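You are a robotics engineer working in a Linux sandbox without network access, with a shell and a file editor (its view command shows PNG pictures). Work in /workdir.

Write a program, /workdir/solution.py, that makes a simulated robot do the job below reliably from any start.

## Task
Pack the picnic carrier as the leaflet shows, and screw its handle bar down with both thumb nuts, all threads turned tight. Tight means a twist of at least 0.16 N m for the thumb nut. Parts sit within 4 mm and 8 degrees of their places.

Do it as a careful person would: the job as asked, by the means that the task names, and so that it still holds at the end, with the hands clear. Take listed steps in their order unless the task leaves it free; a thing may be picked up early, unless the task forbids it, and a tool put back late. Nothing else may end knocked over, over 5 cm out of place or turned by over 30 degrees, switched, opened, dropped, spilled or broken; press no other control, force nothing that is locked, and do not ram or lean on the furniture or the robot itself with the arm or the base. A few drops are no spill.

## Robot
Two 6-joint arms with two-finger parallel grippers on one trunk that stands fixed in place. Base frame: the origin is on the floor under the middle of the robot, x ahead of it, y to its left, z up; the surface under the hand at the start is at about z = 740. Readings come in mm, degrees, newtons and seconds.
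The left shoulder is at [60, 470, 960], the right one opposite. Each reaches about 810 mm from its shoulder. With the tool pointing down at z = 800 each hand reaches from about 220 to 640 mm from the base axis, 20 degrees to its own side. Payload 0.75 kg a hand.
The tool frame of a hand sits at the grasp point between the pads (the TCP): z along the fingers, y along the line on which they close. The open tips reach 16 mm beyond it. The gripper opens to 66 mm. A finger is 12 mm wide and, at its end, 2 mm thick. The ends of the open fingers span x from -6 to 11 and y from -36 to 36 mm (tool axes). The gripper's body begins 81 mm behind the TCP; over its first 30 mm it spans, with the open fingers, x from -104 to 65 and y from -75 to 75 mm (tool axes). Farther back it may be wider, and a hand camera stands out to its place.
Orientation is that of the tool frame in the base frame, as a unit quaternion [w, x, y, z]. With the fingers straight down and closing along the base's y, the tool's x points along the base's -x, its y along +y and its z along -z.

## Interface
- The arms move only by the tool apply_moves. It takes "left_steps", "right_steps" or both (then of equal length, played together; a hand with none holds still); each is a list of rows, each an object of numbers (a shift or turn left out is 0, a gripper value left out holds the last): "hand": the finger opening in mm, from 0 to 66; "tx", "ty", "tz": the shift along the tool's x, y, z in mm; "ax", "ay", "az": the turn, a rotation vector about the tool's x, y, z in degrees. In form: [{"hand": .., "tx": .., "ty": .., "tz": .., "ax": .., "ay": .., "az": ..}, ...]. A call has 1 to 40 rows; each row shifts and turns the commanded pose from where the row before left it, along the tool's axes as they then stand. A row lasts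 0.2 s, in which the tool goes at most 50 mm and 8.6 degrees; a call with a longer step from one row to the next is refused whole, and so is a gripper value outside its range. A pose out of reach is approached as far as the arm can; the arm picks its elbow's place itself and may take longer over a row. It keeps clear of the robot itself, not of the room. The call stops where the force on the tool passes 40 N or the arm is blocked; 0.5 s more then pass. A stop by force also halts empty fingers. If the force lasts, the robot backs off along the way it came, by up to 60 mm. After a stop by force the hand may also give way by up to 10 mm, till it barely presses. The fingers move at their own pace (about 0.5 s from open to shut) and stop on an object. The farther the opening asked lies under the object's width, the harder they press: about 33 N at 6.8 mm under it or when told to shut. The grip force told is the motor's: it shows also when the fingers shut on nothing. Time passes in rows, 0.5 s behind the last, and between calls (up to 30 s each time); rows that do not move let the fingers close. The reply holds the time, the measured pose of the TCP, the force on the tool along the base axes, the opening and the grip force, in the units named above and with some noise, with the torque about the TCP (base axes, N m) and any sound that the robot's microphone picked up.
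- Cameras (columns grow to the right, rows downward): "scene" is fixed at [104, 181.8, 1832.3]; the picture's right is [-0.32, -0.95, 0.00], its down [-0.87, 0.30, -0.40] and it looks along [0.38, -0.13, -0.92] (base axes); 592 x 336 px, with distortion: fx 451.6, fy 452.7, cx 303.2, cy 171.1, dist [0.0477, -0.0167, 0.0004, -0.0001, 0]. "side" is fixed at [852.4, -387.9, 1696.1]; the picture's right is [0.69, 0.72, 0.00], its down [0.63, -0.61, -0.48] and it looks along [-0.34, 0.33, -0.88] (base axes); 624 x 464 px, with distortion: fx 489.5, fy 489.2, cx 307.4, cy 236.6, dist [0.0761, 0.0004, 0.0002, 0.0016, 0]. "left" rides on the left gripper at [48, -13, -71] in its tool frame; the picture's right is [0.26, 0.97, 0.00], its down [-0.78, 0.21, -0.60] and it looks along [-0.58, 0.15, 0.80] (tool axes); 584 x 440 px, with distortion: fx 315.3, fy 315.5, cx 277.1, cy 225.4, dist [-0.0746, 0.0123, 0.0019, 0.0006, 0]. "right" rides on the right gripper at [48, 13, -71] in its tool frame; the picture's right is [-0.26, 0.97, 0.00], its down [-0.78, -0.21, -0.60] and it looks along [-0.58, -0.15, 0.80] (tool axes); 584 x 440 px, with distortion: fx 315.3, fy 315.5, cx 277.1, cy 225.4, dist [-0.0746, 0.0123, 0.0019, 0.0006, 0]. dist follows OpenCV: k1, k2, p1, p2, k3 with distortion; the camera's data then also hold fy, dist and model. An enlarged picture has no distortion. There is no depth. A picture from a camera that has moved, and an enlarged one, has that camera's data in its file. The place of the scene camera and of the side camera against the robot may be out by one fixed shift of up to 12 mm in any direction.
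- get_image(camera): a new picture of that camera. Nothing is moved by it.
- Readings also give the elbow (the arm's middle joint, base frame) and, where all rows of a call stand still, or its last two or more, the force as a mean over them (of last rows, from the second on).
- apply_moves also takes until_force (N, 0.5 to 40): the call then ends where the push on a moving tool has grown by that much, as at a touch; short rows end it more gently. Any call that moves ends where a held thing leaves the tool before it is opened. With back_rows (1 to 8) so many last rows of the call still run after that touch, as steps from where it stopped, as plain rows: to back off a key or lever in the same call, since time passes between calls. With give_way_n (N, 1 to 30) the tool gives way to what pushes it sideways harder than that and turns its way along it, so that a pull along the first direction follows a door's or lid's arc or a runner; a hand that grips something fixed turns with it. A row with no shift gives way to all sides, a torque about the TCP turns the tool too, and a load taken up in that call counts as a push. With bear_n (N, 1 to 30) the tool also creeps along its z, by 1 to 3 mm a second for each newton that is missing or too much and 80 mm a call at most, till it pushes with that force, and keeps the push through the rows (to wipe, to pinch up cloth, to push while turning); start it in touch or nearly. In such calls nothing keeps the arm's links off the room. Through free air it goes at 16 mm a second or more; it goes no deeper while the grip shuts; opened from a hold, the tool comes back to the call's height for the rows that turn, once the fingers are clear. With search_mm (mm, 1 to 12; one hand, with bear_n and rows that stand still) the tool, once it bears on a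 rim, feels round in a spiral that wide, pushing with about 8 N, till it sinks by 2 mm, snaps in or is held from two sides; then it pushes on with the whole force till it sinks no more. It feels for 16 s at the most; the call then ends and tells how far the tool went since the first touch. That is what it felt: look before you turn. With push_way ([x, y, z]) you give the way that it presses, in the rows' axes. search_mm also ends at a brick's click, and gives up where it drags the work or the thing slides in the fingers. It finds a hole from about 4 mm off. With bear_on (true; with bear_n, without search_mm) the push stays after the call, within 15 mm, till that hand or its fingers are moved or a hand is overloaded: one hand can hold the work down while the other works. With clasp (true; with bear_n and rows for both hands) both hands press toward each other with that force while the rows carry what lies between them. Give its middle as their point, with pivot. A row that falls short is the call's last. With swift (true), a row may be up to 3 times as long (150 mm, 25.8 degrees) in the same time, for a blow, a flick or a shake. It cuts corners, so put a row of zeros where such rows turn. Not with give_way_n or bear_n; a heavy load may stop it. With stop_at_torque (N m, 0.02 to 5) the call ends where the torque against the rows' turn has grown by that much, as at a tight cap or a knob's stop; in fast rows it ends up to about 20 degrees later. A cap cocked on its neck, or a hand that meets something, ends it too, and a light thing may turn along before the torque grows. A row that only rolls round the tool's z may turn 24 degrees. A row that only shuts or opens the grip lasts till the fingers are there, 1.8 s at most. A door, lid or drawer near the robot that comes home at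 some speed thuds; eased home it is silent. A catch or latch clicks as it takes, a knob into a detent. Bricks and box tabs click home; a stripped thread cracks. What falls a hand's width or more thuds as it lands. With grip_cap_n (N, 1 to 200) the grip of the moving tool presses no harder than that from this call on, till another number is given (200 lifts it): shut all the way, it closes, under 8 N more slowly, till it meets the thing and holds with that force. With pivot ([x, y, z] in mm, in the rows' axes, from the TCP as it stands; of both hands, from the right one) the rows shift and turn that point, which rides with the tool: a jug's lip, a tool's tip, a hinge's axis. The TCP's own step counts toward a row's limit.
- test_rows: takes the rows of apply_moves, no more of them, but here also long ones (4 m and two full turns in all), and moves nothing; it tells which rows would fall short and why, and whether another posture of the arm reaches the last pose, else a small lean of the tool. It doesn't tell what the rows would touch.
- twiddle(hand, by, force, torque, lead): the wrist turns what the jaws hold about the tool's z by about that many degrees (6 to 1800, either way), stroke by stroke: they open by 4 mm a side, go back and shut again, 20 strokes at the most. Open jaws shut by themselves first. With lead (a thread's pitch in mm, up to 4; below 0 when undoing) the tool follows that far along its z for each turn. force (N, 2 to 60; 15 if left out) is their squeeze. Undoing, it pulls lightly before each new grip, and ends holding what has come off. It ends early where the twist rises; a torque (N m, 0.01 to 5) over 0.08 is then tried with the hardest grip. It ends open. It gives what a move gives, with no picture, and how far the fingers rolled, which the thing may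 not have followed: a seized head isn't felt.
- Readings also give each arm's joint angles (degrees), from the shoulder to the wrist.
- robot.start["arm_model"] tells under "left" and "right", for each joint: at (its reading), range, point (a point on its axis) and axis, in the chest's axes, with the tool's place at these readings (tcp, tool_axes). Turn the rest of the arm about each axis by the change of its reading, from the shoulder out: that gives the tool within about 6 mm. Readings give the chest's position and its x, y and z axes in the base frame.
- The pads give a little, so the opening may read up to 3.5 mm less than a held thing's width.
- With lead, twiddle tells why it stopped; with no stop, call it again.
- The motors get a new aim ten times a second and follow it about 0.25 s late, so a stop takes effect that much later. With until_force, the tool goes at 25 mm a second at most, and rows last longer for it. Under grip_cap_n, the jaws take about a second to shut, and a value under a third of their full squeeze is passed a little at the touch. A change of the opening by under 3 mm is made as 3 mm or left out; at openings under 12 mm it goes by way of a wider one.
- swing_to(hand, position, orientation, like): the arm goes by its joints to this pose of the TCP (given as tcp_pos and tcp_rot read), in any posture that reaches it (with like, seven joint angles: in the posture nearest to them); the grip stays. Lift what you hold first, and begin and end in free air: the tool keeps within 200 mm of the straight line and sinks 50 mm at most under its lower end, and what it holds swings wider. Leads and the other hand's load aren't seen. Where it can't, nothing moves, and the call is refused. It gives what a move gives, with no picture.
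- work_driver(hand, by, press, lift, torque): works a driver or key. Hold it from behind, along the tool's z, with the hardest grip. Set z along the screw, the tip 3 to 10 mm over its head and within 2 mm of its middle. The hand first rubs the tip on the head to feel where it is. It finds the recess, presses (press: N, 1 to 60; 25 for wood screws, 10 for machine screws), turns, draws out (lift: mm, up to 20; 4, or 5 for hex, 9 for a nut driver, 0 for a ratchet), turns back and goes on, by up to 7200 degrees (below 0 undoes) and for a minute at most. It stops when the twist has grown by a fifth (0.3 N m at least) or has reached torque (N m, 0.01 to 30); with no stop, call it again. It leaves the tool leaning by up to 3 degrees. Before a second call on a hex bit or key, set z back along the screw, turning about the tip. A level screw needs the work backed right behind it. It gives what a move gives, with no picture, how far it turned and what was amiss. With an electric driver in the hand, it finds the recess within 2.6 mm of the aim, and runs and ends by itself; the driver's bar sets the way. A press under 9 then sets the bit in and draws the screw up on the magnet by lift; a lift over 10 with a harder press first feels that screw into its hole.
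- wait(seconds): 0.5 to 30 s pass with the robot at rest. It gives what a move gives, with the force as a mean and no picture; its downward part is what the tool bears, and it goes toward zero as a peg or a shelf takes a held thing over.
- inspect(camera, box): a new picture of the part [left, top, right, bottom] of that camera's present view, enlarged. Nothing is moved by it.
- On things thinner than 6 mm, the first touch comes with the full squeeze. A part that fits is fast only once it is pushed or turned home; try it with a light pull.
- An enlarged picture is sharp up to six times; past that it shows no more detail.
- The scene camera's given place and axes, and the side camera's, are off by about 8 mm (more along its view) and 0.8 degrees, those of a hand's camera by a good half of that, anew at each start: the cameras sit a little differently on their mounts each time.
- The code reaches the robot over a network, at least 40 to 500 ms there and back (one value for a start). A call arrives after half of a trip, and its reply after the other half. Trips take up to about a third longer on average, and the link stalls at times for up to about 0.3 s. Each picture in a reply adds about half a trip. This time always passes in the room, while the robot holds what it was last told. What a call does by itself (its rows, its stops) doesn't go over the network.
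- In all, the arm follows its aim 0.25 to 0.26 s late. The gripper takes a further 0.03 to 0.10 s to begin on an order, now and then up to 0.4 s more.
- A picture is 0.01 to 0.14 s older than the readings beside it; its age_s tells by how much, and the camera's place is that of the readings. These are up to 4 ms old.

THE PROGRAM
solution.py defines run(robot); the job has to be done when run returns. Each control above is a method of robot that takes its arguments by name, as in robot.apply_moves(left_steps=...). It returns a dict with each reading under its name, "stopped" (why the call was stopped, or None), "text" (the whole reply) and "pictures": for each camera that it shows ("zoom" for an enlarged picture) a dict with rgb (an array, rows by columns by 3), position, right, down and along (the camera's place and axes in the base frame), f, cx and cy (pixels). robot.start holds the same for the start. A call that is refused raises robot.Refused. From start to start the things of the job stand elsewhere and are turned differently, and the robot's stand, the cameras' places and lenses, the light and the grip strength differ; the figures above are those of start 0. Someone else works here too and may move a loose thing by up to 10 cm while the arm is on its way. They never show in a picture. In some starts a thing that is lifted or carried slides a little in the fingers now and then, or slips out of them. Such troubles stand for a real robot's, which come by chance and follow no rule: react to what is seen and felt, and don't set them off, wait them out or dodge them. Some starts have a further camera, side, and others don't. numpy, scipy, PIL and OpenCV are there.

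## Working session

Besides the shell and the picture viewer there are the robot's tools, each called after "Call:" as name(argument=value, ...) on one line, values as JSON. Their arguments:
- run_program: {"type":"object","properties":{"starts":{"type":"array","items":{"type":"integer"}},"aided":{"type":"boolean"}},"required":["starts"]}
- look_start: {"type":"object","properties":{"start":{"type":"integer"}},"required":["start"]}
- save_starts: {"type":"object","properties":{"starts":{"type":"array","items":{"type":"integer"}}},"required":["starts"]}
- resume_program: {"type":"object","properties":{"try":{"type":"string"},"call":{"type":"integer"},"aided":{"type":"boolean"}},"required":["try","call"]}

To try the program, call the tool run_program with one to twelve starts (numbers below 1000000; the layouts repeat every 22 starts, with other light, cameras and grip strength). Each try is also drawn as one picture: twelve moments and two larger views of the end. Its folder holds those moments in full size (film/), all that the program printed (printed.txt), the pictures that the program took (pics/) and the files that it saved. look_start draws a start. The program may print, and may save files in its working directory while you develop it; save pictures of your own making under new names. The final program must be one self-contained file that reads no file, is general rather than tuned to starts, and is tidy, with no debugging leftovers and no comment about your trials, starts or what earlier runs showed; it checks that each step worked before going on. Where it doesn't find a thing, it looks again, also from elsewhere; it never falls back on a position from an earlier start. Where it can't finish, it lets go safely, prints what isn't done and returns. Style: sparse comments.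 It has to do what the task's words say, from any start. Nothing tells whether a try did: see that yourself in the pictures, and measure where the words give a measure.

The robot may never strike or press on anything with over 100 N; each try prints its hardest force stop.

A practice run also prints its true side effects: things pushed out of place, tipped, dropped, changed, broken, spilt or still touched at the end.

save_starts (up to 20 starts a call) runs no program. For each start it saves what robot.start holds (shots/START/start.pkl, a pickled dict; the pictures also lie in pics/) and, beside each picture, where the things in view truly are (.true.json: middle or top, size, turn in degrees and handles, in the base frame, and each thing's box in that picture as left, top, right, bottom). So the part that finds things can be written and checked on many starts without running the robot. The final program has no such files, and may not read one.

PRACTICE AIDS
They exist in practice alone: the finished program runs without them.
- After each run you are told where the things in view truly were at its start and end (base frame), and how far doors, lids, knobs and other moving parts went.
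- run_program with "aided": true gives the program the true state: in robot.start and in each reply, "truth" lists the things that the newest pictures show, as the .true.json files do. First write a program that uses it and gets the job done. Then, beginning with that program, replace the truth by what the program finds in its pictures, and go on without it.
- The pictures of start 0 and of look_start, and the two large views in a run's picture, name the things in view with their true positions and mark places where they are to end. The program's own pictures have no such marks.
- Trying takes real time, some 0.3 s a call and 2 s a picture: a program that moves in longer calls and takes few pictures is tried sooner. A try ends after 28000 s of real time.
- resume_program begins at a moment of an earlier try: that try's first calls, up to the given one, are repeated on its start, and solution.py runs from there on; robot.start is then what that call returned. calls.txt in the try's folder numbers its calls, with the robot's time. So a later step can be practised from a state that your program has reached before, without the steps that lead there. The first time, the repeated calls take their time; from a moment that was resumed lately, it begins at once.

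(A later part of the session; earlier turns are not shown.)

```bash
cd /workdir; cat src/d_arm.py src/b_parts.py
```

```text
def spin(axis, a):
    """Rotation matrices about a coordinate axis for an array of angles."""
    c, s = np.cos(np.radians(a)), np.sin(np.radians(a))
    R = np.zeros(np.shape(a) + (3, 3))
    i, j = (axis + 1) % 3, (axis + 2) % 3
    R[..., axis, axis], R[..., i, i], R[..., j, j], R[..., j, i], R[..., i, j] = 1, c, c, s, -s
    return R


class Chain:
    """Kinematics of one arm: bearing, shoulder, elbow, forearm roll, wrist pitch, tool roll."""
    LOW = np.array([-170, -88, 22, -100, 4, -160.0])
    HIGH = np.array([170, 78, 160, 100, 123, 160.0])

    def __init__(self, model, chest):
        p = np.array(model['point'], float)
        self.shoulder = p[1] + np.round(chest)
        self.upper, self.fore, self.hand = norm(p[3] - p[1]), norm(p[5] - p[3]), norm(model['tcp'] - p[5])

    def reaches(self, q):
        return ((q >= self.LOW) & (q <= self.HIGH)).all(-1)

    def links(self, q):
        """The poses of the forearm, at the elbow, and of the tool."""
        base = spin(2, q[..., 0])
        F, T = np.zeros((2,) + q.shape[:-1] + (4, 4)) + np.eye(4)
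        F[..., :3, :3] = base @ spin(1, q[..., 1] + q[..., 2])
        F[..., :3, 3] = self.shoulder + self.upper * (base @ spin(1, q[..., 1]))[..., 2]
        T[..., :3, :3] = F[..., :3, :3] @ spin(2, q[..., 3]) @ spin(1, q[..., 4]) @ spin(2, q[..., 5])
        T[..., :3, 3] = F[..., :3, 3] + self.fore * F[..., :3, 2] + self.hand * T[..., :3, 2]
        return F, T

    def fk(self, q):
        return self.links(q)[1]

    def ik(self, T):
        d = T[..., :3, 3] - self.hand * T[..., :3, 2] - self.shoulder
        a, b, c = self.upper, self.fore, norm(d, axis=-1)
        bearing = np.degrees(np.arctan2(d[..., 1], d[..., 0]))
        bend = np.arccos(np.clip((c * c - a * a - b * b) / (2 * a * b), -1, 0.96))
        lean = np.degrees(np.arccos(d[..., 2] / c) - np.arctan2(b * np.sin(bend), a + b * np.cos(bend)))
        bend = np.degrees(bend)
        R = np.swapaxes(spin(2, bearing) @ spin(1, lean + bend), -1, -2) @ T[..., :3, :3]
        wrist = np.degrees([np.arctan2(R[..., 1, 2], R[..., 0, 2]), np.arccos(np.clip(R[..., 2, 2], -1, 1)),
                            np.arctan2(R[..., 2, 1], -R[..., 2, 0])])
        return np.stack([bearing, lean, bend, *wrist], -1)

    def sag(self, q):
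        F, T = self.links(q)
        e, w, t = (np.hypot(*(p - self.shoulder)[:2]) for p in (F[:3, 3], put(F, Z * self.fore), T[:3, 3]))
        e *= np.sign(q[1])
        return np.array([0, 1.42e-3 * 0.85 * (e + w + 0.47 * t), 1.67e-3 * (0.85 * w + 0.4 * t - 1.25 * e), 0, 0, 0])


class Trouble(Exception):
    """The job can't go on."""


    """The step in hand has to be planned anew."""


def between(A, B, s):
    return nudged(A, s * offset(B, A))


class Arm(Chain):
    """One arm. Poses are true ones: the joints' zero errors, sag and slack are made up for here."""
    SLACK = np.array([0.28, 0.68, 0.35, 0.05, 0.05, 0.35])

    def __init__(self, robot, side):
        start = robot.start
        super().__init__(start['arm_model'][side], start['chest position'])
        self.robot, self.side, self.both = robot, side, [self]
        self.base, self.zero, self.bias, self.lean = np.eye(4), np.zeros(6), np.zeros(6), np.zeros(6)
        self.note(start)
        self.told_eye = inv(self.read) @ View(start['pictures'][side]).told
        self.eye, self.aim, self.load, self.parked = self.told_eye, None, None, False

    def note(self, reply):
        w, x, y, z = reply[self.side + '_tcp_rot']
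        self.read = pose(reply[self.side + '_tcp_pos'], Rotation.from_quat([x, y, z, w]).as_matrix())
        self.gap, self.twist = reply[self.side + '_finger_gap'], -self.read[:3, 2] @ reply[self.side + '_wrist_torque']
        self.angles = reply[self.side + '_joint angles']

    def call(self, control, **arguments):
        reply = control(**arguments)
        for arm in self.both:
            arm.note(reply)
        if self.load:
            self.load.T = self.T @ self.load.held
        if reply['stopped']: trace('STOP', self.side, reply['stopped'][:110]) #D
        return reply

    def tool(self, q):
        return self.base @ self.fk(q + self.zero)

    def joints(self, T):
        return self.ik(inv(self.base) @ T) - self.zero

    @property
    def q(self):
        return self.ik(self.read)

    @property
    def T(self):
        return self.tool(self.q)

    def look(self, box=None):
        view = photograph(self.robot, self.side, box)
        self.read = view.told @ inv(self.told_eye)
        view.joints, view.gap = self.q, self.gap
        return self.hang(view)

    def hang(self, view):
        """Give a view of this hand's camera its pose, by the present calibration."""
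        view.tool = self.tool(view.joints)
        view.T, view.bodies = view.tool @ self.eye, [(finger_shape(view.gap), view.tool, 1.0)]
        return view

    def command(self, q):
        return self.fk(q - self.sag(q) + self.bias + self.lean * self.SLACK)

    def sync(self):
        """Set the robot's own aim, which no reading tells, to where the arm stands. Only in free air."""
        self.lean = np.zeros(6)
        for _ in range(5):
            self.aim = self.command(np.clip(self.q, self.LOW, self.HIGH))
            x, y, z, w = Rotation.from_matrix(self.aim[:3, :3]).as_quat().tolist()
            try:
                return self.call(self.robot.swing_to, hand=self.side, position=self.aim[:3, 3].tolist(),
                                 orientation=[w, x, y, z], like=list(self.angles))
            except self.robot.Refused:
                row = dict(zip(('tx', 'ty', 'tz'), (20 * self.read[2, :3]).tolist()))
                self.call(self.robot.apply_moves, **{self.side + '_steps': [row]})
        raise Trouble(f'the {self.side} arm is stuck')

    def send(self, rows, gap=None, **options):
        """Run the rows. False if a torque limit stopped them; any other stop, or a lost load, is a mishap."""
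        if gap is not None:
            rows[0]['hand'] = float(gap)
        self.parked = False
        for k in range(0, len(rows), 40):
            reply, load = self.call(self.robot.apply_moves, **{self.side + '_steps': rows[k:k + 40]}, **options), self.load
            if reply['stopped']:
                self.lean = np.zeros(6)
                self.aim = self.command(self.q)
            if load and self.gap < 0.45 * load.grip.width:
                self.load, load.lost = None, True
                raise Again(f'the {load.name} slipped from the hand')
            if reply['stopped'] and 'stop_at_torque' in options:
                return False
            if reply['stopped'] or 'out of reach' in reply['text']:
                if not reply['stopped']: trace('REACH', reply['text'][reply['text'].index('out of reach'):][:150], self.q) #D
                raise Again(f'the {self.side} arm did not get where it was sent')
        return True

    def play(self, aims, gap=None, **options):
        rows = []
        for aim in aims:
            step = offset(aim, self.aim)
            parts, start = int(max(norm(step[:3]) / 48, norm(step[3:]) / 8.3)) + 1, self.aim
            for k in range(1, parts + 1):
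                D, self.aim = inv(self.aim) @ between(start, aim, k / parts), between(start, aim, k / parts)
                rows.append(dict(zip(('tx', 'ty', 'tz', 'ax', 'ay', 'az'), np.r_[D[:3, 3], turn_of(D[:3, :3])].tolist())))
        return self.send(rows, gap, **options)

    def roll(self, angle, step=23.0, **options):
        count = int(np.ceil(abs(angle) / step)) or 1
        self.aim, self.lean[5] = self.aim @ pose(R=turn(Z * angle)), np.sign(angle)
        return self.send([{'az': float(angle) / count} for _ in range(count)], **options)

    def follow(self, path, gap=None, learn=True, **options):
        """Run through joint positions, one a row."""
        aims, last = [], self.q
        path = np.clip(path, self.LOW - 3, self.HIGH + 3)
        for q in path:
            moving = np.abs(q - last) > 0.04
            self.lean, last = np.where(moving, np.sign(q - last), self.lean), np.where(moving, q, last)
            aims.append(self.command(q))
        self.play(aims, gap, **options)
        if learn:
            self.bias = np.clip(self.bias + 0.5 * np.clip(path[-1] - self.q, -0.7, 0.7), -0.8, 0.8)

    def line(self, T, speed=100.0, start=None):
        """Joint positions along a straight line, with gentle ends."""
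        start = self.T if start is None else start
        step = offset(T, start)
        n = int(np.ceil(7.5 * max(norm(step[:3]), 3 * norm(step[3:]), 0.01) / speed))
        s = np.arange(1, n + 1) / n
        return self.joints(np.array([nudged(start, step * k * k * (3 - 2 * k)) for k in s]))

    def move(self, T, speed=100.0, **options):
        self.follow(self.line(T, speed), **options)

    def settle(self, T, within=0.6, point=(0, 0, 0), tries=7):
        """Correct until a point of the tool is where the pose T would have it, asking less with each try."""
        for k in range(tries):
            miss, ease = put(T, point) - put(self.T, point), 1 + 0.2 * k
            if norm(miss * [1, 1, 0.5]) < within * ease and norm(offset(T, self.T)[3:]) < 0.6 * ease:
                break
            self.follow([self.joints(T)])

    def fingers(self, gap, **options):
        self.play([self.aim] * 2, gap, **options)


TABLE, NEAR_EDGE = 740.0, 262.0
DESK = np.array([[200.0, -640.0], [800.0, 700.0]])
ON_TABLE = np.array([15, 15, 0.6, 0.15, 0.15, 8])
SQUARE, POST, POST_TOP, STUD_TOP, BASE = -47.15, 119.3, 172.4, 192.0, 12.0


class Shape:
    """Solids that move as one. Glossy sides mirror what they stand on, so edges at the heights in `mute` are not used."""

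    def __init__(self, solids, mute=(), period=0):
        self.solids, self.mute, self.period = solids, mute, period
        self.corners = np.vstack([solid.corners for solid in solids])

    def edges(self, eye, step):
        out = []
        for k, solid in enumerate(self.solids):
            for P, D, rim in solid.edges(eye, step):
                out.append(np.c_[P, D, np.full(len(P), rim), np.full(len(P), k)])
        out = np.vstack(out)
        for k, z in self.mute:
            out = out[~(np.isin(out[:, 7], k) & (np.abs(out[:, 2] - z) < 0.1))]
        return out[:, :3], out[:, 3:6], out[:, 6] > 0

    def hit(self, P, D, margin):
        return np.min([solid.hit(P, D, margin) for solid in self.solids], 0)


class Group:
    """Several shapes, each at its pose."""

    def __init__(self, members):
        self.members = members

    def edges(self, eye, step):
        found = [(T, *shape.edges(put(inv(T), eye), step)) for shape, T in self.members]
        return (np.vstack([put(T, P) for T, P, _, _ in found]), np.vstack([D @ T[:3, :3].T for T, _, D, _ in found]),
                np.concatenate([rim for *_, rim in found]))

    def hit(self, P, D, margin):
        return np.min([shape.hit(put(inv(T), P), D @ T[:3, :3], margin) for shape, T in self.members], 0)


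def walls(x, outer, inner, z0, z1):
    return [box(x - outer, x + outer, inner, outer, z0, z1), box(x - outer, x + outer, -outer, -inner, z0, z1),
            box(x - outer, x - inner, -inner, inner, z0, z1), box(x + inner, x + outer, -inner, inner, z0, z1)]


def ring(x, y, inner, outer, z0, z1):
    return Lathe([(inner, z0), (outer, z0), (outer, z1), (inner, z1), (inner, z0)], pose((x, y, 0)))


def frame_shape():
    solids = [box(-127, 127, -68, 68, 0, BASE)] + walls(SQUARE, 55.25, 50, BASE, 18.2)
    solids += [ring(47, y, 22.9, 27.25, BASE, 29.3) for y in (33.06, -33.06)] + [ring(91, 0, 14.65, 18.4, BASE, 29.3)]
    for x in (POST, -POST):
        stud = [(0, POST_TOP), (2.9, POST_TOP), (2.9, STUD_TOP - 0.8), (2.1, STUD_TOP), (0, STUD_TOP)]
        solids += [box(x - 5.4, x + 5.4, -17.7, 17.7, BASE, POST_TOP), Lathe(stud, pose((x, 0, 0)))]
    return Shape(solids, [(0, 0), (range(1, 12), BASE), ((9, 11), POST_TOP)], 360)


def bar_shape():
    solids = [box(-131.15, 131.15, -17.8, 17.8, 0, 10.5), Lathe([(5.4, -40), (5.4, 40)], pose((0, 0, 43.3), turn(Y * 90)))]
    for side in (1, -1):
        solids += [ring(side * POST, 0, 3.6, 3.7, 10.5, 10.52),
                   Lathe([(0, 10.5), (7.8, 10.5), (7.8, 13.6), (5.4, 13.6), (5.4, 33)], pose((side * 50.15, 0, 0)))]
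    return Shape(solids, [((3, 5), 10.5)], 180)


@functools.lru_cache(None)
def finger_shape(gap):
    rows = [(16, -1.7, 8.3, -0.1, 1.7), (-29, -17.6, 17.3, 4.4, 21.8), (-43, -23, 25, 5.5, 25), (-56, -29, 28, 6, 26),
            (-66, -24, 24, 6, 26)]
    return Shape([Block([(x, side * (gap / 2 + y), z) for z, x0, x1, y0, y1 in part for x in (x0, x1) for y in (y0, y1)])
                  for part in (rows[:2], rows[1:]) for side in (1, -1)])


class Tips(Shape):
    """The outline of the fingers' ends."""

    def __init__(self, gap):
        super().__init__(finger_shape(gap).solids[:2])

    def edges(self, eye, step):
        P, D, rim = super().edges(eye, step)
        keep = rim & (P[:, 2] > -12)
        return P[keep], D[keep], rim[keep]


SHAPES = {
    'frame': frame_shape(),
    'tier': Shape(walls(0, 54.93, 50.17, 4.6, 46) + [box(-50.17, 50.17, -50.17, 50.17, 4.6, 8.2)], period=90),
    'divider': Shape([box(-48.86, 48.86, -1.94, 1.94, 0, 31), box(-1.94, 1.94, -48.86, 48.86, 0, 31)], [((0, 1), 0)], 90),
    'lid': Shape([box(-54.9, 54.9, -54.9, 54.9, 4, 10), Lathe([(0, 10), (10.7, 10), (12.07, 26.7), (10.6, 29), (0, 29)])],
                 [(1, 10)], 90),
    'shaker': Shape([Lathe([(0, 0), (14.06, 0), (14.06, 69.7), (12.6, 71.5), (0, 71.5)]),
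                     Lathe([(0, 71.5), (3.7, 71.5), (4.9, 80), (0, 80)])]),
    'flask': Shape([Lathe([(0, 0), (20.5, 0), (22, 2), (22, 74.6), (19.07, 85.5), (12.4, 94.3), (12.4, 106), (0, 106)]),
                    Lathe([(0, 106), (12.75, 106), (12.75, 112.6), (10.6, 116), (0, 116)])]),
    'cup': Shape([Lathe([(0, 0), (21.54, 0), (19.05, 19.8), (16, 25), (12, 26), (12, 29), (0, 29)])]),
    'bar': bar_shape(),
    'nut': Shape([Lathe([(0, 0), (9.5, 0), (9.5, 4.9), (13.5, 4.9), (13.5, 14.9), (12.5, 16), (0, 16)])]),
    'leaflet': Shape([Block([(y + d, x, z) for x in (-210, 210) for y, z in ((-96.5, 0), (56.5, 265)) for d in (0, 1)])],
                     period=360),
}


def circle(r, z, count, x=0.0, y=0.0):
    return [(x + r * np.cos(a), y + r * np.sin(a), z) for a in np.arange(count) * 2 * np.pi / count]


def square(half, z, x=0.0):
    return [(x + a, b, z) for t in (-0.55 * half, 0.55 * half) for a, b in ((half, t), (-half, t), (t, half), (t, -half))]


# Log brightness, red over green and blue over green, against the table's wood, and how much each varies; also in glare.
WOOD = np.array([5.0, 0.16, -0.3])
COLOURS = {
    'red': [((-0.75, 0.78, 0.03), (0.4, 0.32, 0.17)), ((-0.3, 0.3, 0.2), (0.3, 0.15, 0.12))],
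    'black': [((-1.25, -0.04, 0.16), (0.45, 0.13, 0.16)), ((-0.5, -0.12, 0.27), (0.35, 0.08, 0.09))],
    'green': [((-0.35, -0.42, -0.26), (0.5, 0.15, 0.3))], 'pink': [((-0.05, 0.27, 0.33), (0.45, 0.17, 0.11))],
    'white': [((0.35, -0.13, 0.22), (0.35, 0.08, 0.1))], 'gold': [((-0.85, 0.15, -0.9), (0.4, 0.1, 0.33))],
    'grey': [((-0.43, 0, 0.02), (0.22, 0.07, 0.1))], 'cork': [((-0.05, 0.05, -0.11), (0.2, 0.05, 0.07))],
    'straw': [((-0.2, 0.03, -0.13), (0.28, 0.06, 0.09))], 'paper': [((0.15, -0.08, 0.17), (0.35, 0.08, 0.1))],
}

MARKS = {
    'frame': {'red': square(52.6, 18.2, SQUARE) + circle(25, 29.3, 4, 47, 33) + circle(25, 29.3, 4, 47, -33),
              'black': circle(30, BASE, 4, SQUARE) + [(x, y, BASE) for x in (-115, -50, 15, 105) for y in (-62, 62)]},
    'divider': {'red': circle(15, 31, 4) + circle(30, 31, 4) + circle(44, 31, 4)},
    'lid': {'black': circle(24, 10, 6) + square(49, 10), 'red': circle(5, 29, 3)},
    'shaker': {'red': circle(1.5, 80, 3), 'straw': circle(10, 45, 4) + circle(10, 71.5, 4)},
    'flask': {'grey': circle(16, 30, 4) + circle(18, 70, 4), 'cork': circle(6, 116, 3)},
    'cup': {'red': circle(7, 29, 3) + circle(17.6, 22.6, 6)},
    'bar': {'black': [(x, y, 10.5) for x in (-110, -75, 75, 110) for y in (-10, 10)], 'gold': [(x, 0, 47) for x in (-30, 0, 30)]},
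    'nut': {'gold': circle(8, 16, 5)},
    'leaflet': {'paper': [(-97 + 153 * s, x, 265 * s) for s in (0.03, 0.3, 0.6, 0.85) for x in (-203, -105, 105, 203)]},
    **{colour + ' tier': {colour: square(52.5, 46) + square(35, 8.2)} for colour in ('green', 'white', 'pink')},
}

# The leaflet's steps: the parts and their seats in the frame's axes.
STEPS = [('green tier', [(SQUARE, 0, 14.7)]), ('divider', [(SQUARE, 0, 23.0)]), ('white tier', [(SQUARE, 0, 57.0)]),
         ('pink tier', [(SQUARE, 0, 99.1)]), ('lid', [(SQUARE, 0, 141.2)]), ('shaker', [(91, 0, 14.0)]),
         ('flask', [(47, 33.06, 14.0), (47, -33.06, 14.0)]), ('cup', [(47, 33.06, 110.0), (47, -33.06, 110.0)]),
         ('bar', [(0, 0, POST_TOP)]), ('nut', [(POST, 0, POST_TOP + 10.5), (-POST, 0, POST_TOP + 10.5)])]

# How far above its seat a part enters and is let go, and its wiggle on the way in, in mm and degrees.
Fitting = collections.namedtuple('Fitting', 'depth early sway twist')
FITS = {'tier': Fitting(4.2, 0, 0.8, 0.8), 'divider': Fitting(38, 0, 0.5, 0), 'lid': Fitting(4, 0, 0.8, 0.8),
        'shaker': Fitting(15.3, 7, 1.0, 0), 'flask': Fitting(15.3, 0, 0.8, 0), 'cup': Fitting(19, 0, 0, 0),
        'bar': Fitting(19.6, 0, 0, 1.3), 'nut': Fitting(9.1, 0, 0, 0)}
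RELEASE, REGRIP = 9, 5
```

```bash
cd /workdir; for s in 1 2 4 5 6 7; do echo == $s; grep -E 'AGAIN|STOP|REACH|RESULT|centred|twists|lifted|carried|askew' runs/030_start$s/trace.txt | cut -c1-170; done
```

```text
== 1
85   lifted 15 [-3.78  2.51  5.83  0.74  0.82 -0.07]
87   carried [ 2.18 -2.57 -0.   -0.   -0.    0.12] [-0.24  0.08 10.3   0.68  0.43 -0.04] 4.60
136   centred [ 0.89 -1.38  0.38 -0.24 -0.14  0.04]
140 RESULT green tier 0.49 0.60 [-0.58  0.73  0.25  0.14 -0.29 -0.28]
163   centred [ 0.68  1.43 -0.42  0.2   0.27  0.19]
167 RESULT divider 0.51 0.71 [-0.17 -0.17  1.73 -0.09 -0.29  0.43]
190   centred [ 0.07 -0.08  0.34  0.01 -0.03  0.17]
194 RESULT white tier 0.48 0.69 [-1.21  1.37  0.14  0.17 -0.06 -0.26]
211   centred [-0.04 -0.41  0.34 -0.12 -0.03 -0.06]
215 RESULT pink tier 0.53 0.69 [-1.44  1.08  0.07  0.02  0.22  0.02]
232   centred [ 0.13  0.42  1.19  0.07 -0.03 -0.  ]
236 RESULT lid 0.61 0.73 [-0.18 -0.19  0.53  0.04  0.08 -0.19]
249   askew 3.64 inf 0.2932154510021794
249 AGAIN the shaker has slid too far in the fingers
271   askew 22.57 inf inf
271 AGAIN the shaker has slid too far in the fingers
325   centred [ 1.4  -0.63  8.46  0.1  -0.27 -0.  ]
329 RESULT shaker 0.34 0.67 [-0.11  0.44  1.9  -0.   -0.18  0.01]
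345   centred [-1.61 -0.46  1.63 -0.2   0.38 -0.14]
349 RESULT flask 0.36 0.67 [-0.16  0.37  1.74 -0.14 -0.15  0.27]
368   centred [ 1.05  0.1   1.92  0.15 -0.32 -0.33]
372 RESULT flask 0.37 0.68 [-1.72 -0.72  2.21 -0.11 -0.3  -0.23]
395   centred [ 0.46  0.21  0.74  0.11 -0.22  0.09]
399 RESULT cup 0.42 0.59 [-1.15 -0.08 -0.36 -0.33 -0.14  0.08]
436   centred [ 0.41  0.22  2.06 -0.08  0.02  0.15]
440 RESULT cup 0.44 0.65 [-1.31  0.46  1.02 -0.11  0.05  0.14]
462   centred [-0.76 -0.43  2.65 -0.09  0.19 -0.11]
466 RESULT bar 0.42 0.65 [-0.61 -1.21 -1.06  0.38 -0.29 -0.04]
516 RESULT nut 0.32 0.48 [ -0.79  -0.33   6.93   0.1   -0.15 -48.05]
568 STOP right stopped in row 17 (right hand): the torque grew by the amount asked; the commanded pose is now the measured on
577   twists 0.11 [0.   0.42 0.42] 25.50 25.50
628   askew 0.34 inf 0.002734743173632181
628 AGAIN the nut has slid too far in the fingers
661 RESULT nut 0.35 0.51 [ -0.48  -0.44   6.87   0.09  -0.29 146.92]
710 STOP left stopped in row 16 (left hand): the torque grew by the amount asked; the commanded pose is now the measured one
741   twists 0.15 [0.   0.18 0.17 0.19 0.25 0.17 0.15 0.15 0.14 0.17 0.14 0.12 0.08 0.18 0.08 0.04 0.13 0.15 0.16 0.23 0.24 0.24 0.33 0.26] 25.80 25.30
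== 2
119   lifted 25 [-5.11 -4.06  6.48 -1.07  1.2  -0.02]
120 STOP right stopped in row 26 (right hand): the held thing left the tool; the commanded pose is now the measured one
120 AGAIN the frame slipped from the hand
145   lifted 20 [-4.35 -5.24  5.58 -1.25  1.04 -0.1 ]
147   carried [ 4.11  4.87 -0.    0.   -0.    0.31] [ 1.77  0.79 12.74 -0.44  0.57  0.33] 4.80
187   centred [-0.12 -0.33  0.51  0.08  0.09  0.08]
191 RESULT green tier 0.52 0.72 [ 0.14 -0.42  0.37 -0.01 -0.44  0.13]
257   askew 28.87 inf inf
257 AGAIN the divider has slid too far in the fingers
303   centred [-1.02  0.35 -0.43  0.08  0.37  0.02]
307 RESULT divider 0.65 0.81 [ 1.19 -0.05  0.78  0.31 -0.15  0.1 ]
350   centred [-0.69 -0.28  0.1  -0.18 -0.07  0.05]
354 RESULT white tier 0.57 0.79 [-0.77 -0.17  0.18 -0.02 -0.3   0.09]
362 STOP left stopped in row 5 (left hand): the held thing left the tool; the commanded pose is now the measured one
362 AGAIN the pink tier slipped from the hand
398   centred [-0.03 -0.12  1.39 -0.02 -0.02  0.11]
402 RESULT pink tier 0.58 0.76 [ 0.61 -0.08  0.11 -0.23 -0.04 -0.12]
428   centred [-0.36  0.11  1.19 -0.18  0.08 -0.21]
432 RESULT lid 0.66 0.78 [ 2.08 -2.13  0.84 -0.35  0.08 -0.04]
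448   askew 1.56 inf 0.537674192824329
448 AGAIN the shaker has slid too far in the fingers
478   centred [ 0.23  0.03  5.88  0.04 -0.   -0.06]
482 RESULT shaker 0.52 0.70 [-0.01  0.23  0.07  0.02 -0.27 -0.07]
502   centred [-1.75 -0.94  0.46 -0.08 -0.    0.16]
506 RESULT flask 0.53 0.76 [-0.64  0.04  1.05  0.02 -0.04  0.23]
523   centred [-0.28 -0.22  0.38  0.05 -0.1   0.34]
527 RESULT flask 0.50 0.75 [ 0.24  0.51  0.97 -0.16 -0.03  0.49]
551   centred [ 0.52 -0.43  1.49 -0.12 -0.04  0.04]
555 RESULT cup 0.49 0.72 [ 0.99  0.57  0.21 -0.15  0.15 -0.25]
591   centred [ 0.01  0.01  2.36  0.07 -0.13 -0.04]
595 RESULT cup 0.47 0.75 [ 0.43  0.91  0.76  0.08  0.08 -0.04]
597 AGAIN the bar stands elsewhere
600 AGAIN the bar stands elsewhere
622   centred [-1.5  -0.9  -2.32  0.03  0.04 -0.04]
626 RESULT bar 0.58 0.71 [ 1.28 -0.78  1.93  0.3  -0.63 -0.02]
678   askew 0.30 inf 0.0010266194394806072
678 AGAIN the nut has slid too far in the fingers
710 RESULT nut 0.51 0.60 [  -0.03   -0.32    6.85   -0.09    0.1  -110.74]
766 STOP left stopped in row 16 (left hand): the torque grew by the amount asked; the commanded pose is now the measured one
792   twists 0.15 [0.   0.18 0.22 0.17 0.19 0.15 0.14 0.15 0.1  0.15 0.07 0.05 0.1  0.16 0.2  0.19 0.24 0.26 0.29] 26.00 25.60
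827 RESULT nut 0.39 0.61 [  -0.58   -0.2     6.21    0.09    0.24 -102.18]
877 STOP right stopped in row 16 (right hand): the torque grew by the amount asked; the commanded pose is now the measured on
893   twists 0.13 [0.   0.11 0.06 0.06 0.18 0.23 0.27 0.28] 25.60 25.20
== 4
107   lifted 20 [-4.19 -5.45  4.85 -1.42  1.15  0.25]
109   carried [ 2.68  4.83 -0.    0.   -0.    0.19] [ 0.89  1.53 14.24 -0.5   0.24  0.53] 4.80
147   centred [ 0.37  0.64  0.6   0.12 -0.26 -0.03]
151 RESULT green tier 0.54 0.71 [ 0.49  0.84  0.24  0.15  0.05 -0.19]
170   centred [ 0.91 -0.14  0.11  0.23 -0.28  0.11]
174 RESULT divider 0.55 0.69 [ 0.92 -0.4   1.38 -0.18  0.05  0.21]
193   centred [ 0.39 -0.48  1.5  -0.35 -0.15 -0.14]
197 RESULT white tier 0.61 0.78 [ 0.16 -0.58  0.22  0.17 -0.03 -0.12]
214   centred [ 0.38 -0.42  0.52 -0.18  0.07 -0.05]
218 RESULT pink tier 0.52 0.70 [-1.47 -0.23  0.19 -0.02 -0.12 -0.84]
235   centred [ 0.33  0.12  0.41 -0.01 -0.18  0.21]
239 RESULT lid 0.67 0.76 [-0.91  1.49  0.25 -0.48 -0.03  0.04]
252   askew 0.75 inf 0.6775415610393848
252 AGAIN the shaker has slid too far in the fingers
275   askew 0.84 inf 0.6401654082635936
275 AGAIN the shaker has slid too far in the fingers
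305   centred [ 0.71  0.29  8.92  0.    0.08 -0.08]
309 RESULT shaker 0.53 0.65 [-0.12 -0.04  2.08  0.05 -0.06 -0.07]
325   centred [-0.55  0.84  2.12  0.11 -0.03 -0.02]
329 RESULT flask 0.39 0.66 [-0.81  0.42  2.04 -0.07 -0.13  0.22]
351   centred [ 0.89 -0.34  1.38  0.11 -0.03 -0.08]
355 RESULT flask 0.46 0.67 [ 0.76 -0.59  1.9  -0.13 -0.05 -0.17]
375   centred [ 1.    0.76  2.21  0.2  -0.18  0.07]
379 RESULT cup 0.37 0.58 [ 0.58 -0.31  0.81 -0.54  0.39  0.04]
416   centred [ 0.15 -0.42  3.06 -0.12 -0.06  0.14]
420 RESULT cup 0.35 0.62 [-0.61  0.25  1.37  0.04 -0.11  0.14]
442   centred [ 0.95 -0.4   1.48 -0.15  0.02 -0.34]
446 RESULT bar 0.46 0.59 [-0.22 -0.12  0.8  -0.81 -0.24 -0.33]
455   askew 0.40 inf 0.0016457030035855618
455 AGAIN the nut has slid too far in the fingers
479   askew 0.60 inf 0.002131896548460324
479 AGAIN the nut has slid too far in the fingers
512 RESULT nut 0.28 0.44 [  0.08   0.07   6.82  -0.04   0.04 114.1 ]
564 STOP right stopped in row 15 (right hand): the torque grew by the amount asked; the commanded pose is now the measured on
597   twists 0.12 [ 0.    0.2   0.22  0.18  0.21  0.2   0.22  0.18  0.16  0.16  0.11  0.16  0.15  0.13  0.12  0.14  0.09  0.08  0.05 -0.04  0.17  0.23  0.22  0.21  0.31  
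646   askew 0.06 inf 0.007832554630469073
646 AGAIN the nut has slid too far in the fingers
697 RESULT nut 0.48 0.53 [ -0.44  -0.     7.38   0.11  -0.09 -45.86]
752 STOP left stopped in row 16 (left hand): the torque grew by the amount asked; the commanded pose is now the measured one
791   twists 0.15 [0.   0.17 0.16 0.18 0.24 0.19 0.22 0.27 0.18 0.22 0.21 0.19 0.25 0.17 0.19 0.22 0.23 0.16 0.18 0.14 0.2  0.16 0.14 0.14 0.1  0.13 0.12 0.11 0.07 0.   0
== 5
76   lifted 25 [-4.75 -5.66  6.89 -1.31  1.21  0.12]
79   carried [ 0.38  3.86 -0.    0.   -0.   -0.14] [-0.47 -0.85 17.27 -0.91 -0.03 -0.25] 4.80
137   centred [ 0.04  0.42  2.24  0.1   0.25 -0.32]
141 RESULT green tier 0.37 0.63 [ 0.2  -0.32 -0.02 -0.36 -0.27  0.11]
159   centred [-0.51  0.05 -0.16  0.1   0.01 -0.14]
163 RESULT divider 0.63 0.76 [ 0.47 -0.06  0.99 -0.14  0.02 -0.14]
185   centred [ 0.11  0.21 -0.66  0.15 -0.11 -0.08]
189 RESULT white tier 0.46 0.75 [ 0.37  0.05  0.09 -0.11 -0.22 -0.1 ]
209   centred [-0.57  0.13 -0.46  0.22  0.19  0.08]
213 RESULT pink tier 0.55 0.72 [ 0.7  -0.73  0.48 -0.31 -0.26  0.02]
230   centred [-0.38 -0.05  0.92 -0.08  0.26  0.09]
234 RESULT lid 0.47 0.62 [ 1.2  -0.99  0.15 -0.21  0.01  0.2 ]
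256   centred [ 0.69 -0.74  7.05 -0.28  0.07  0.07]
260 RESULT shaker 0.49 0.67 [-0.27 -0.02  0.57 -0.04  0.02  0.09]
281   centred [-0.65 -0.02  0.77  0.12  0.03 -0.2 ]
285 RESULT flask 0.33 0.66 [ 0.23  0.85  0.75  0.1  -0.11 -0.18]
311   centred [ 0.38 -0.27  1.44 -0.13  0.1  -0.31]
315 RESULT flask 0.43 0.70 [ 1.14  0.47  1.06  0.14 -0.08 -0.37]
338   centred [ 0.51  0.52  2.9   0.02  0.14 -0.14]
342 RESULT cup 0.40 0.70 [ 0.81  1.46  0.52  0.04 -0.05 -0.02]
382   centred [-0.64  0.53  3.83  0.19  0.14  0.02]
386 RESULT cup 0.37 0.67 [-0.62  1.52  0.38 -0.16 -0.02 -0.06]
403   centred [-0.36  0.29 -0.22 -0.07  0.19 -0.13]
407 RESULT bar 0.52 0.66 [ 1.17  1.54 -0.35  0.57  0.18  0.26]
429 RESULT nut 0.34 0.52 [ -0.52   0.15   8.02   0.03   0.07 115.09]
483 STOP right stopped in row 14 (right hand): the torque grew by the amount asked; the commanded pose is now the measured on
494   twists 0.14 [0.   0.26 0.26] 25.90 25.60
560 RESULT nut 0.39 0.45 [ -0.78   0.62   6.87   0.12  -0.1  -47.48]
614 STOP left stopped in row 9 (left hand): the torque grew by the amount asked; the commanded pose is now the measured one
624   twists 0.12 [0.   0.29 0.3 ] 25.90 25.90
== 6
69 AGAIN the nut is not in the fingers
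72 AGAIN the nut is not where it was
130   lifted 20 [-3.71  2.95  5.96  0.66  1.    0.09]
132   carried [ 1.75 -3.79 -0.   -0.   -0.    0.02] [-0.05 -0.27 13.82  0.61  0.33 -0.03] 4.70
169   centred [-0.08 -0.07 -0.21  0.19 -0.11 -0.07]
173 RESULT green tier 0.48 0.65 [-0.29 -0.74 -0.19  0.05 -0.16 -0.13]
192   centred [ 0.08 -0.6   2.44 -0.24  0.01 -0.03]
196 RESULT divider 0.64 0.79 [-0.85 -0.34 -0.54  0.11  0.17  0.58]
218   centred [ 0.03  0.06  0.33 -0.04 -0.18  0.07]
222 RESULT white tier 0.45 0.71 [-0.11 -0.11 -0.63 -1.22 -0.25  0.09]
241   centred [ 0.72 -0.11  0.1  -0.04  0.01 -0.04]
245 RESULT pink tier 0.55 0.72 [ 1.47  0.07 -0.36  0.22 -0.25 -0.11]
263   centred [ 0.55  0.2   0.18 -0.06  0.29 -0.23]
267 RESULT lid 0.59 0.77 [ 1.39  0.48  0.05  0.01  0.18 -0.3 ]
281   askew 7.67 inf 1.740621019758273
281 AGAIN the shaker has slid too far in the fingers
314   centred [0.54 0.3  8.74 0.11 0.09 0.07]
318 RESULT shaker 0.58 0.73 [-0.   -0.15  0.7   0.02 -0.06  0.01]
338   centred [-0.06  1.23  1.14  0.09  0.1  -0.06]
342 RESULT flask 0.43 0.71 [-0.7   0.63  0.7  -0.07 -0.05  0.05]
348 AGAIN the fingers met something at the flask
371   centred [-0.26 -0.1   2.87 -0.17  0.15  0.08]
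375 RESULT flask 0.51 0.79 [-0.65 -0.42  0.86  0.03  0.23  0.27]
397   centred [-0.23  0.14  3.18  0.02  0.16 -0.32]
401 RESULT cup 0.40 0.73 [-1.46  0.22  0.53 -0.01 -0.11 -0.29]
424   centred [ 0.41 -0.39  0.58 -0.29  0.03 -0.35]
428 RESULT cup 0.45 0.71 [-0.09 -0.56  0.48 -0.1   0.02 -0.47]
450   centred [ 0.16  0.13  3.6   0.15  0.23 -0.13]
454 RESULT bar 0.48 0.70 [ 0.13  0.16  0.9   0.02 -0.38 -0.24]
478 RESULT nut 0.37 0.57 [ -0.14  -0.37   6.71   0.05  -0.13 119.59]
530 STOP right stopped in row 15 (right hand): the torque grew by the amount asked; the commanded pose is now the measured on
551   twists 0.15 [0.   0.07 0.1  0.17 0.17 0.14 0.14 0.2  0.18 0.25 0.18 0.25 0.29 0.31] 25.60 25.20
586   askew 0.04 inf 0.0004597178621925234
586 AGAIN the nut has slid too far in the fingers
617 RESULT nut 0.38 0.48 [  0.47  -0.38   6.68  -0.05  -0.17 120.91]
672 STOP left stopped in row 16 (left hand): the torque grew by the amount asked; the commanded pose is now the measured one
682   twists 0.09 [0.  0.3 0.3] 25.40 25.40
== 7
95   lifted 25 [-5.16 -3.3   9.04 -1.45  1.19 -0.1 ]
96 STOP right stopped in row 5 (right hand): the force on the tool passed its limit at 40 N (the readings are from after the
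96 AGAIN the right arm did not get where it was sent
117   lifted 20 [-4.3  -5.58  2.75 -1.42  1.41 -0.39]
120   carried [ 3.83  5.83 -0.    0.   -0.   -0.1 ] [ 2.94  1.13 11.9  -1.05  0.38 -0.2 ] 4.70
160   centred [ 0.59 -0.05  0.12 -0.14  0.18  0.07]
164 RESULT green tier 0.60 0.71 [-1.18  0.19  0.27  0.07  0.51  0.03]
183   centred [-0.28  0.77  0.1   0.1   0.21 -0.14]
187 RESULT divider 0.46 0.59 [-0.59  0.52  0.61  0.31 -0.15 -0.77]
240   centred [ 1.07  0.49  1.37  0.16 -0.17  0.01]
244 RESULT white tier 0.49 0.72 [-1.35  1.28 -0.02  0.15  0.07 -0.02]
270   centred [ 0.2  -0.25  0.95 -0.05  0.05 -0.08]
274 RESULT pink tier 0.42 0.56 [-1.13  0.06  0.71 -1.4  -0.    0.02]
295   centred [ 0.15  0.07  1.53 -0.11  0.02  0.01]
299 RESULT lid 0.63 0.75 [-0.45 -1.78  0.88 -0.02  0.12  0.08]
329   askew 0.95 inf 0.6887620192987718
329 AGAIN the shaker has slid too far in the fingers
357   centred [-0.01 -0.28  7.1  -0.11  0.08  0.19]
361 RESULT shaker 0.35 0.70 [ 0.21  0.53  0.52 -0.04 -0.29  0.3 ]
387   centred [-0.22  0.6   1.97  0.19 -0.1   0.03]
391 RESULT flask 0.26 0.53 [-0.34 -0.94  0.66  0.    0.02  0.15]
411   centred [-0.94  0.88  1.36  0.11  0.04 -0.14]
415 RESULT flask 0.37 0.58 [-0.89  0.04  0.89  0.   -0.03 -0.2 ]
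435   centred [-0.47  0.    1.09 -0.15  0.11 -0.05]
439 RESULT cup 0.25 0.48 [-0.6  -1.24  0.01 -0.39 -0.12  0.19]
465   centred [-0.59 -0.    5.88 -0.15  0.09 -0.03]
469 RESULT cup 0.37 0.60 [-0.66 -0.11 -0.62  0.67 -0.34 -0.12]
493   centred [-0.63  0.79  2.46  0.37  0.21 -0.22]
497 RESULT bar 0.47 0.60 [-0.65 -1.78 -1.56  0.23 -0.51  0.4 ]
516 RESULT nut 0.34 0.40 [  0.18  -1.79   6.74  -0.11  -0.13 145.35]
569 STOP right stopped in row 17 (right hand): the torque grew by the amount asked; the commanded pose is now the measured on
578   twists 0.12 [0.   0.3  0.29] 25.60 25.90
630   askew 0.27 inf 0.0005300233674942606
630 AGAIN the nut has slid too far in the fingers
670 RESULT nut 0.38 0.47 [  0.05  -0.15   6.33  -0.02  -0.02 114.62]
721 STOP left stopped in row 18 (left hand): the torque grew by the amount asked; the commanded pose is now the measured one
744   twists 0.13 [0.   0.2  0.19 0.14 0.19 0.11 0.1  0.12 0.07 0.1  0.07 0.17 0.18 0.24 0.29 0.28] 25.90 25.20
```

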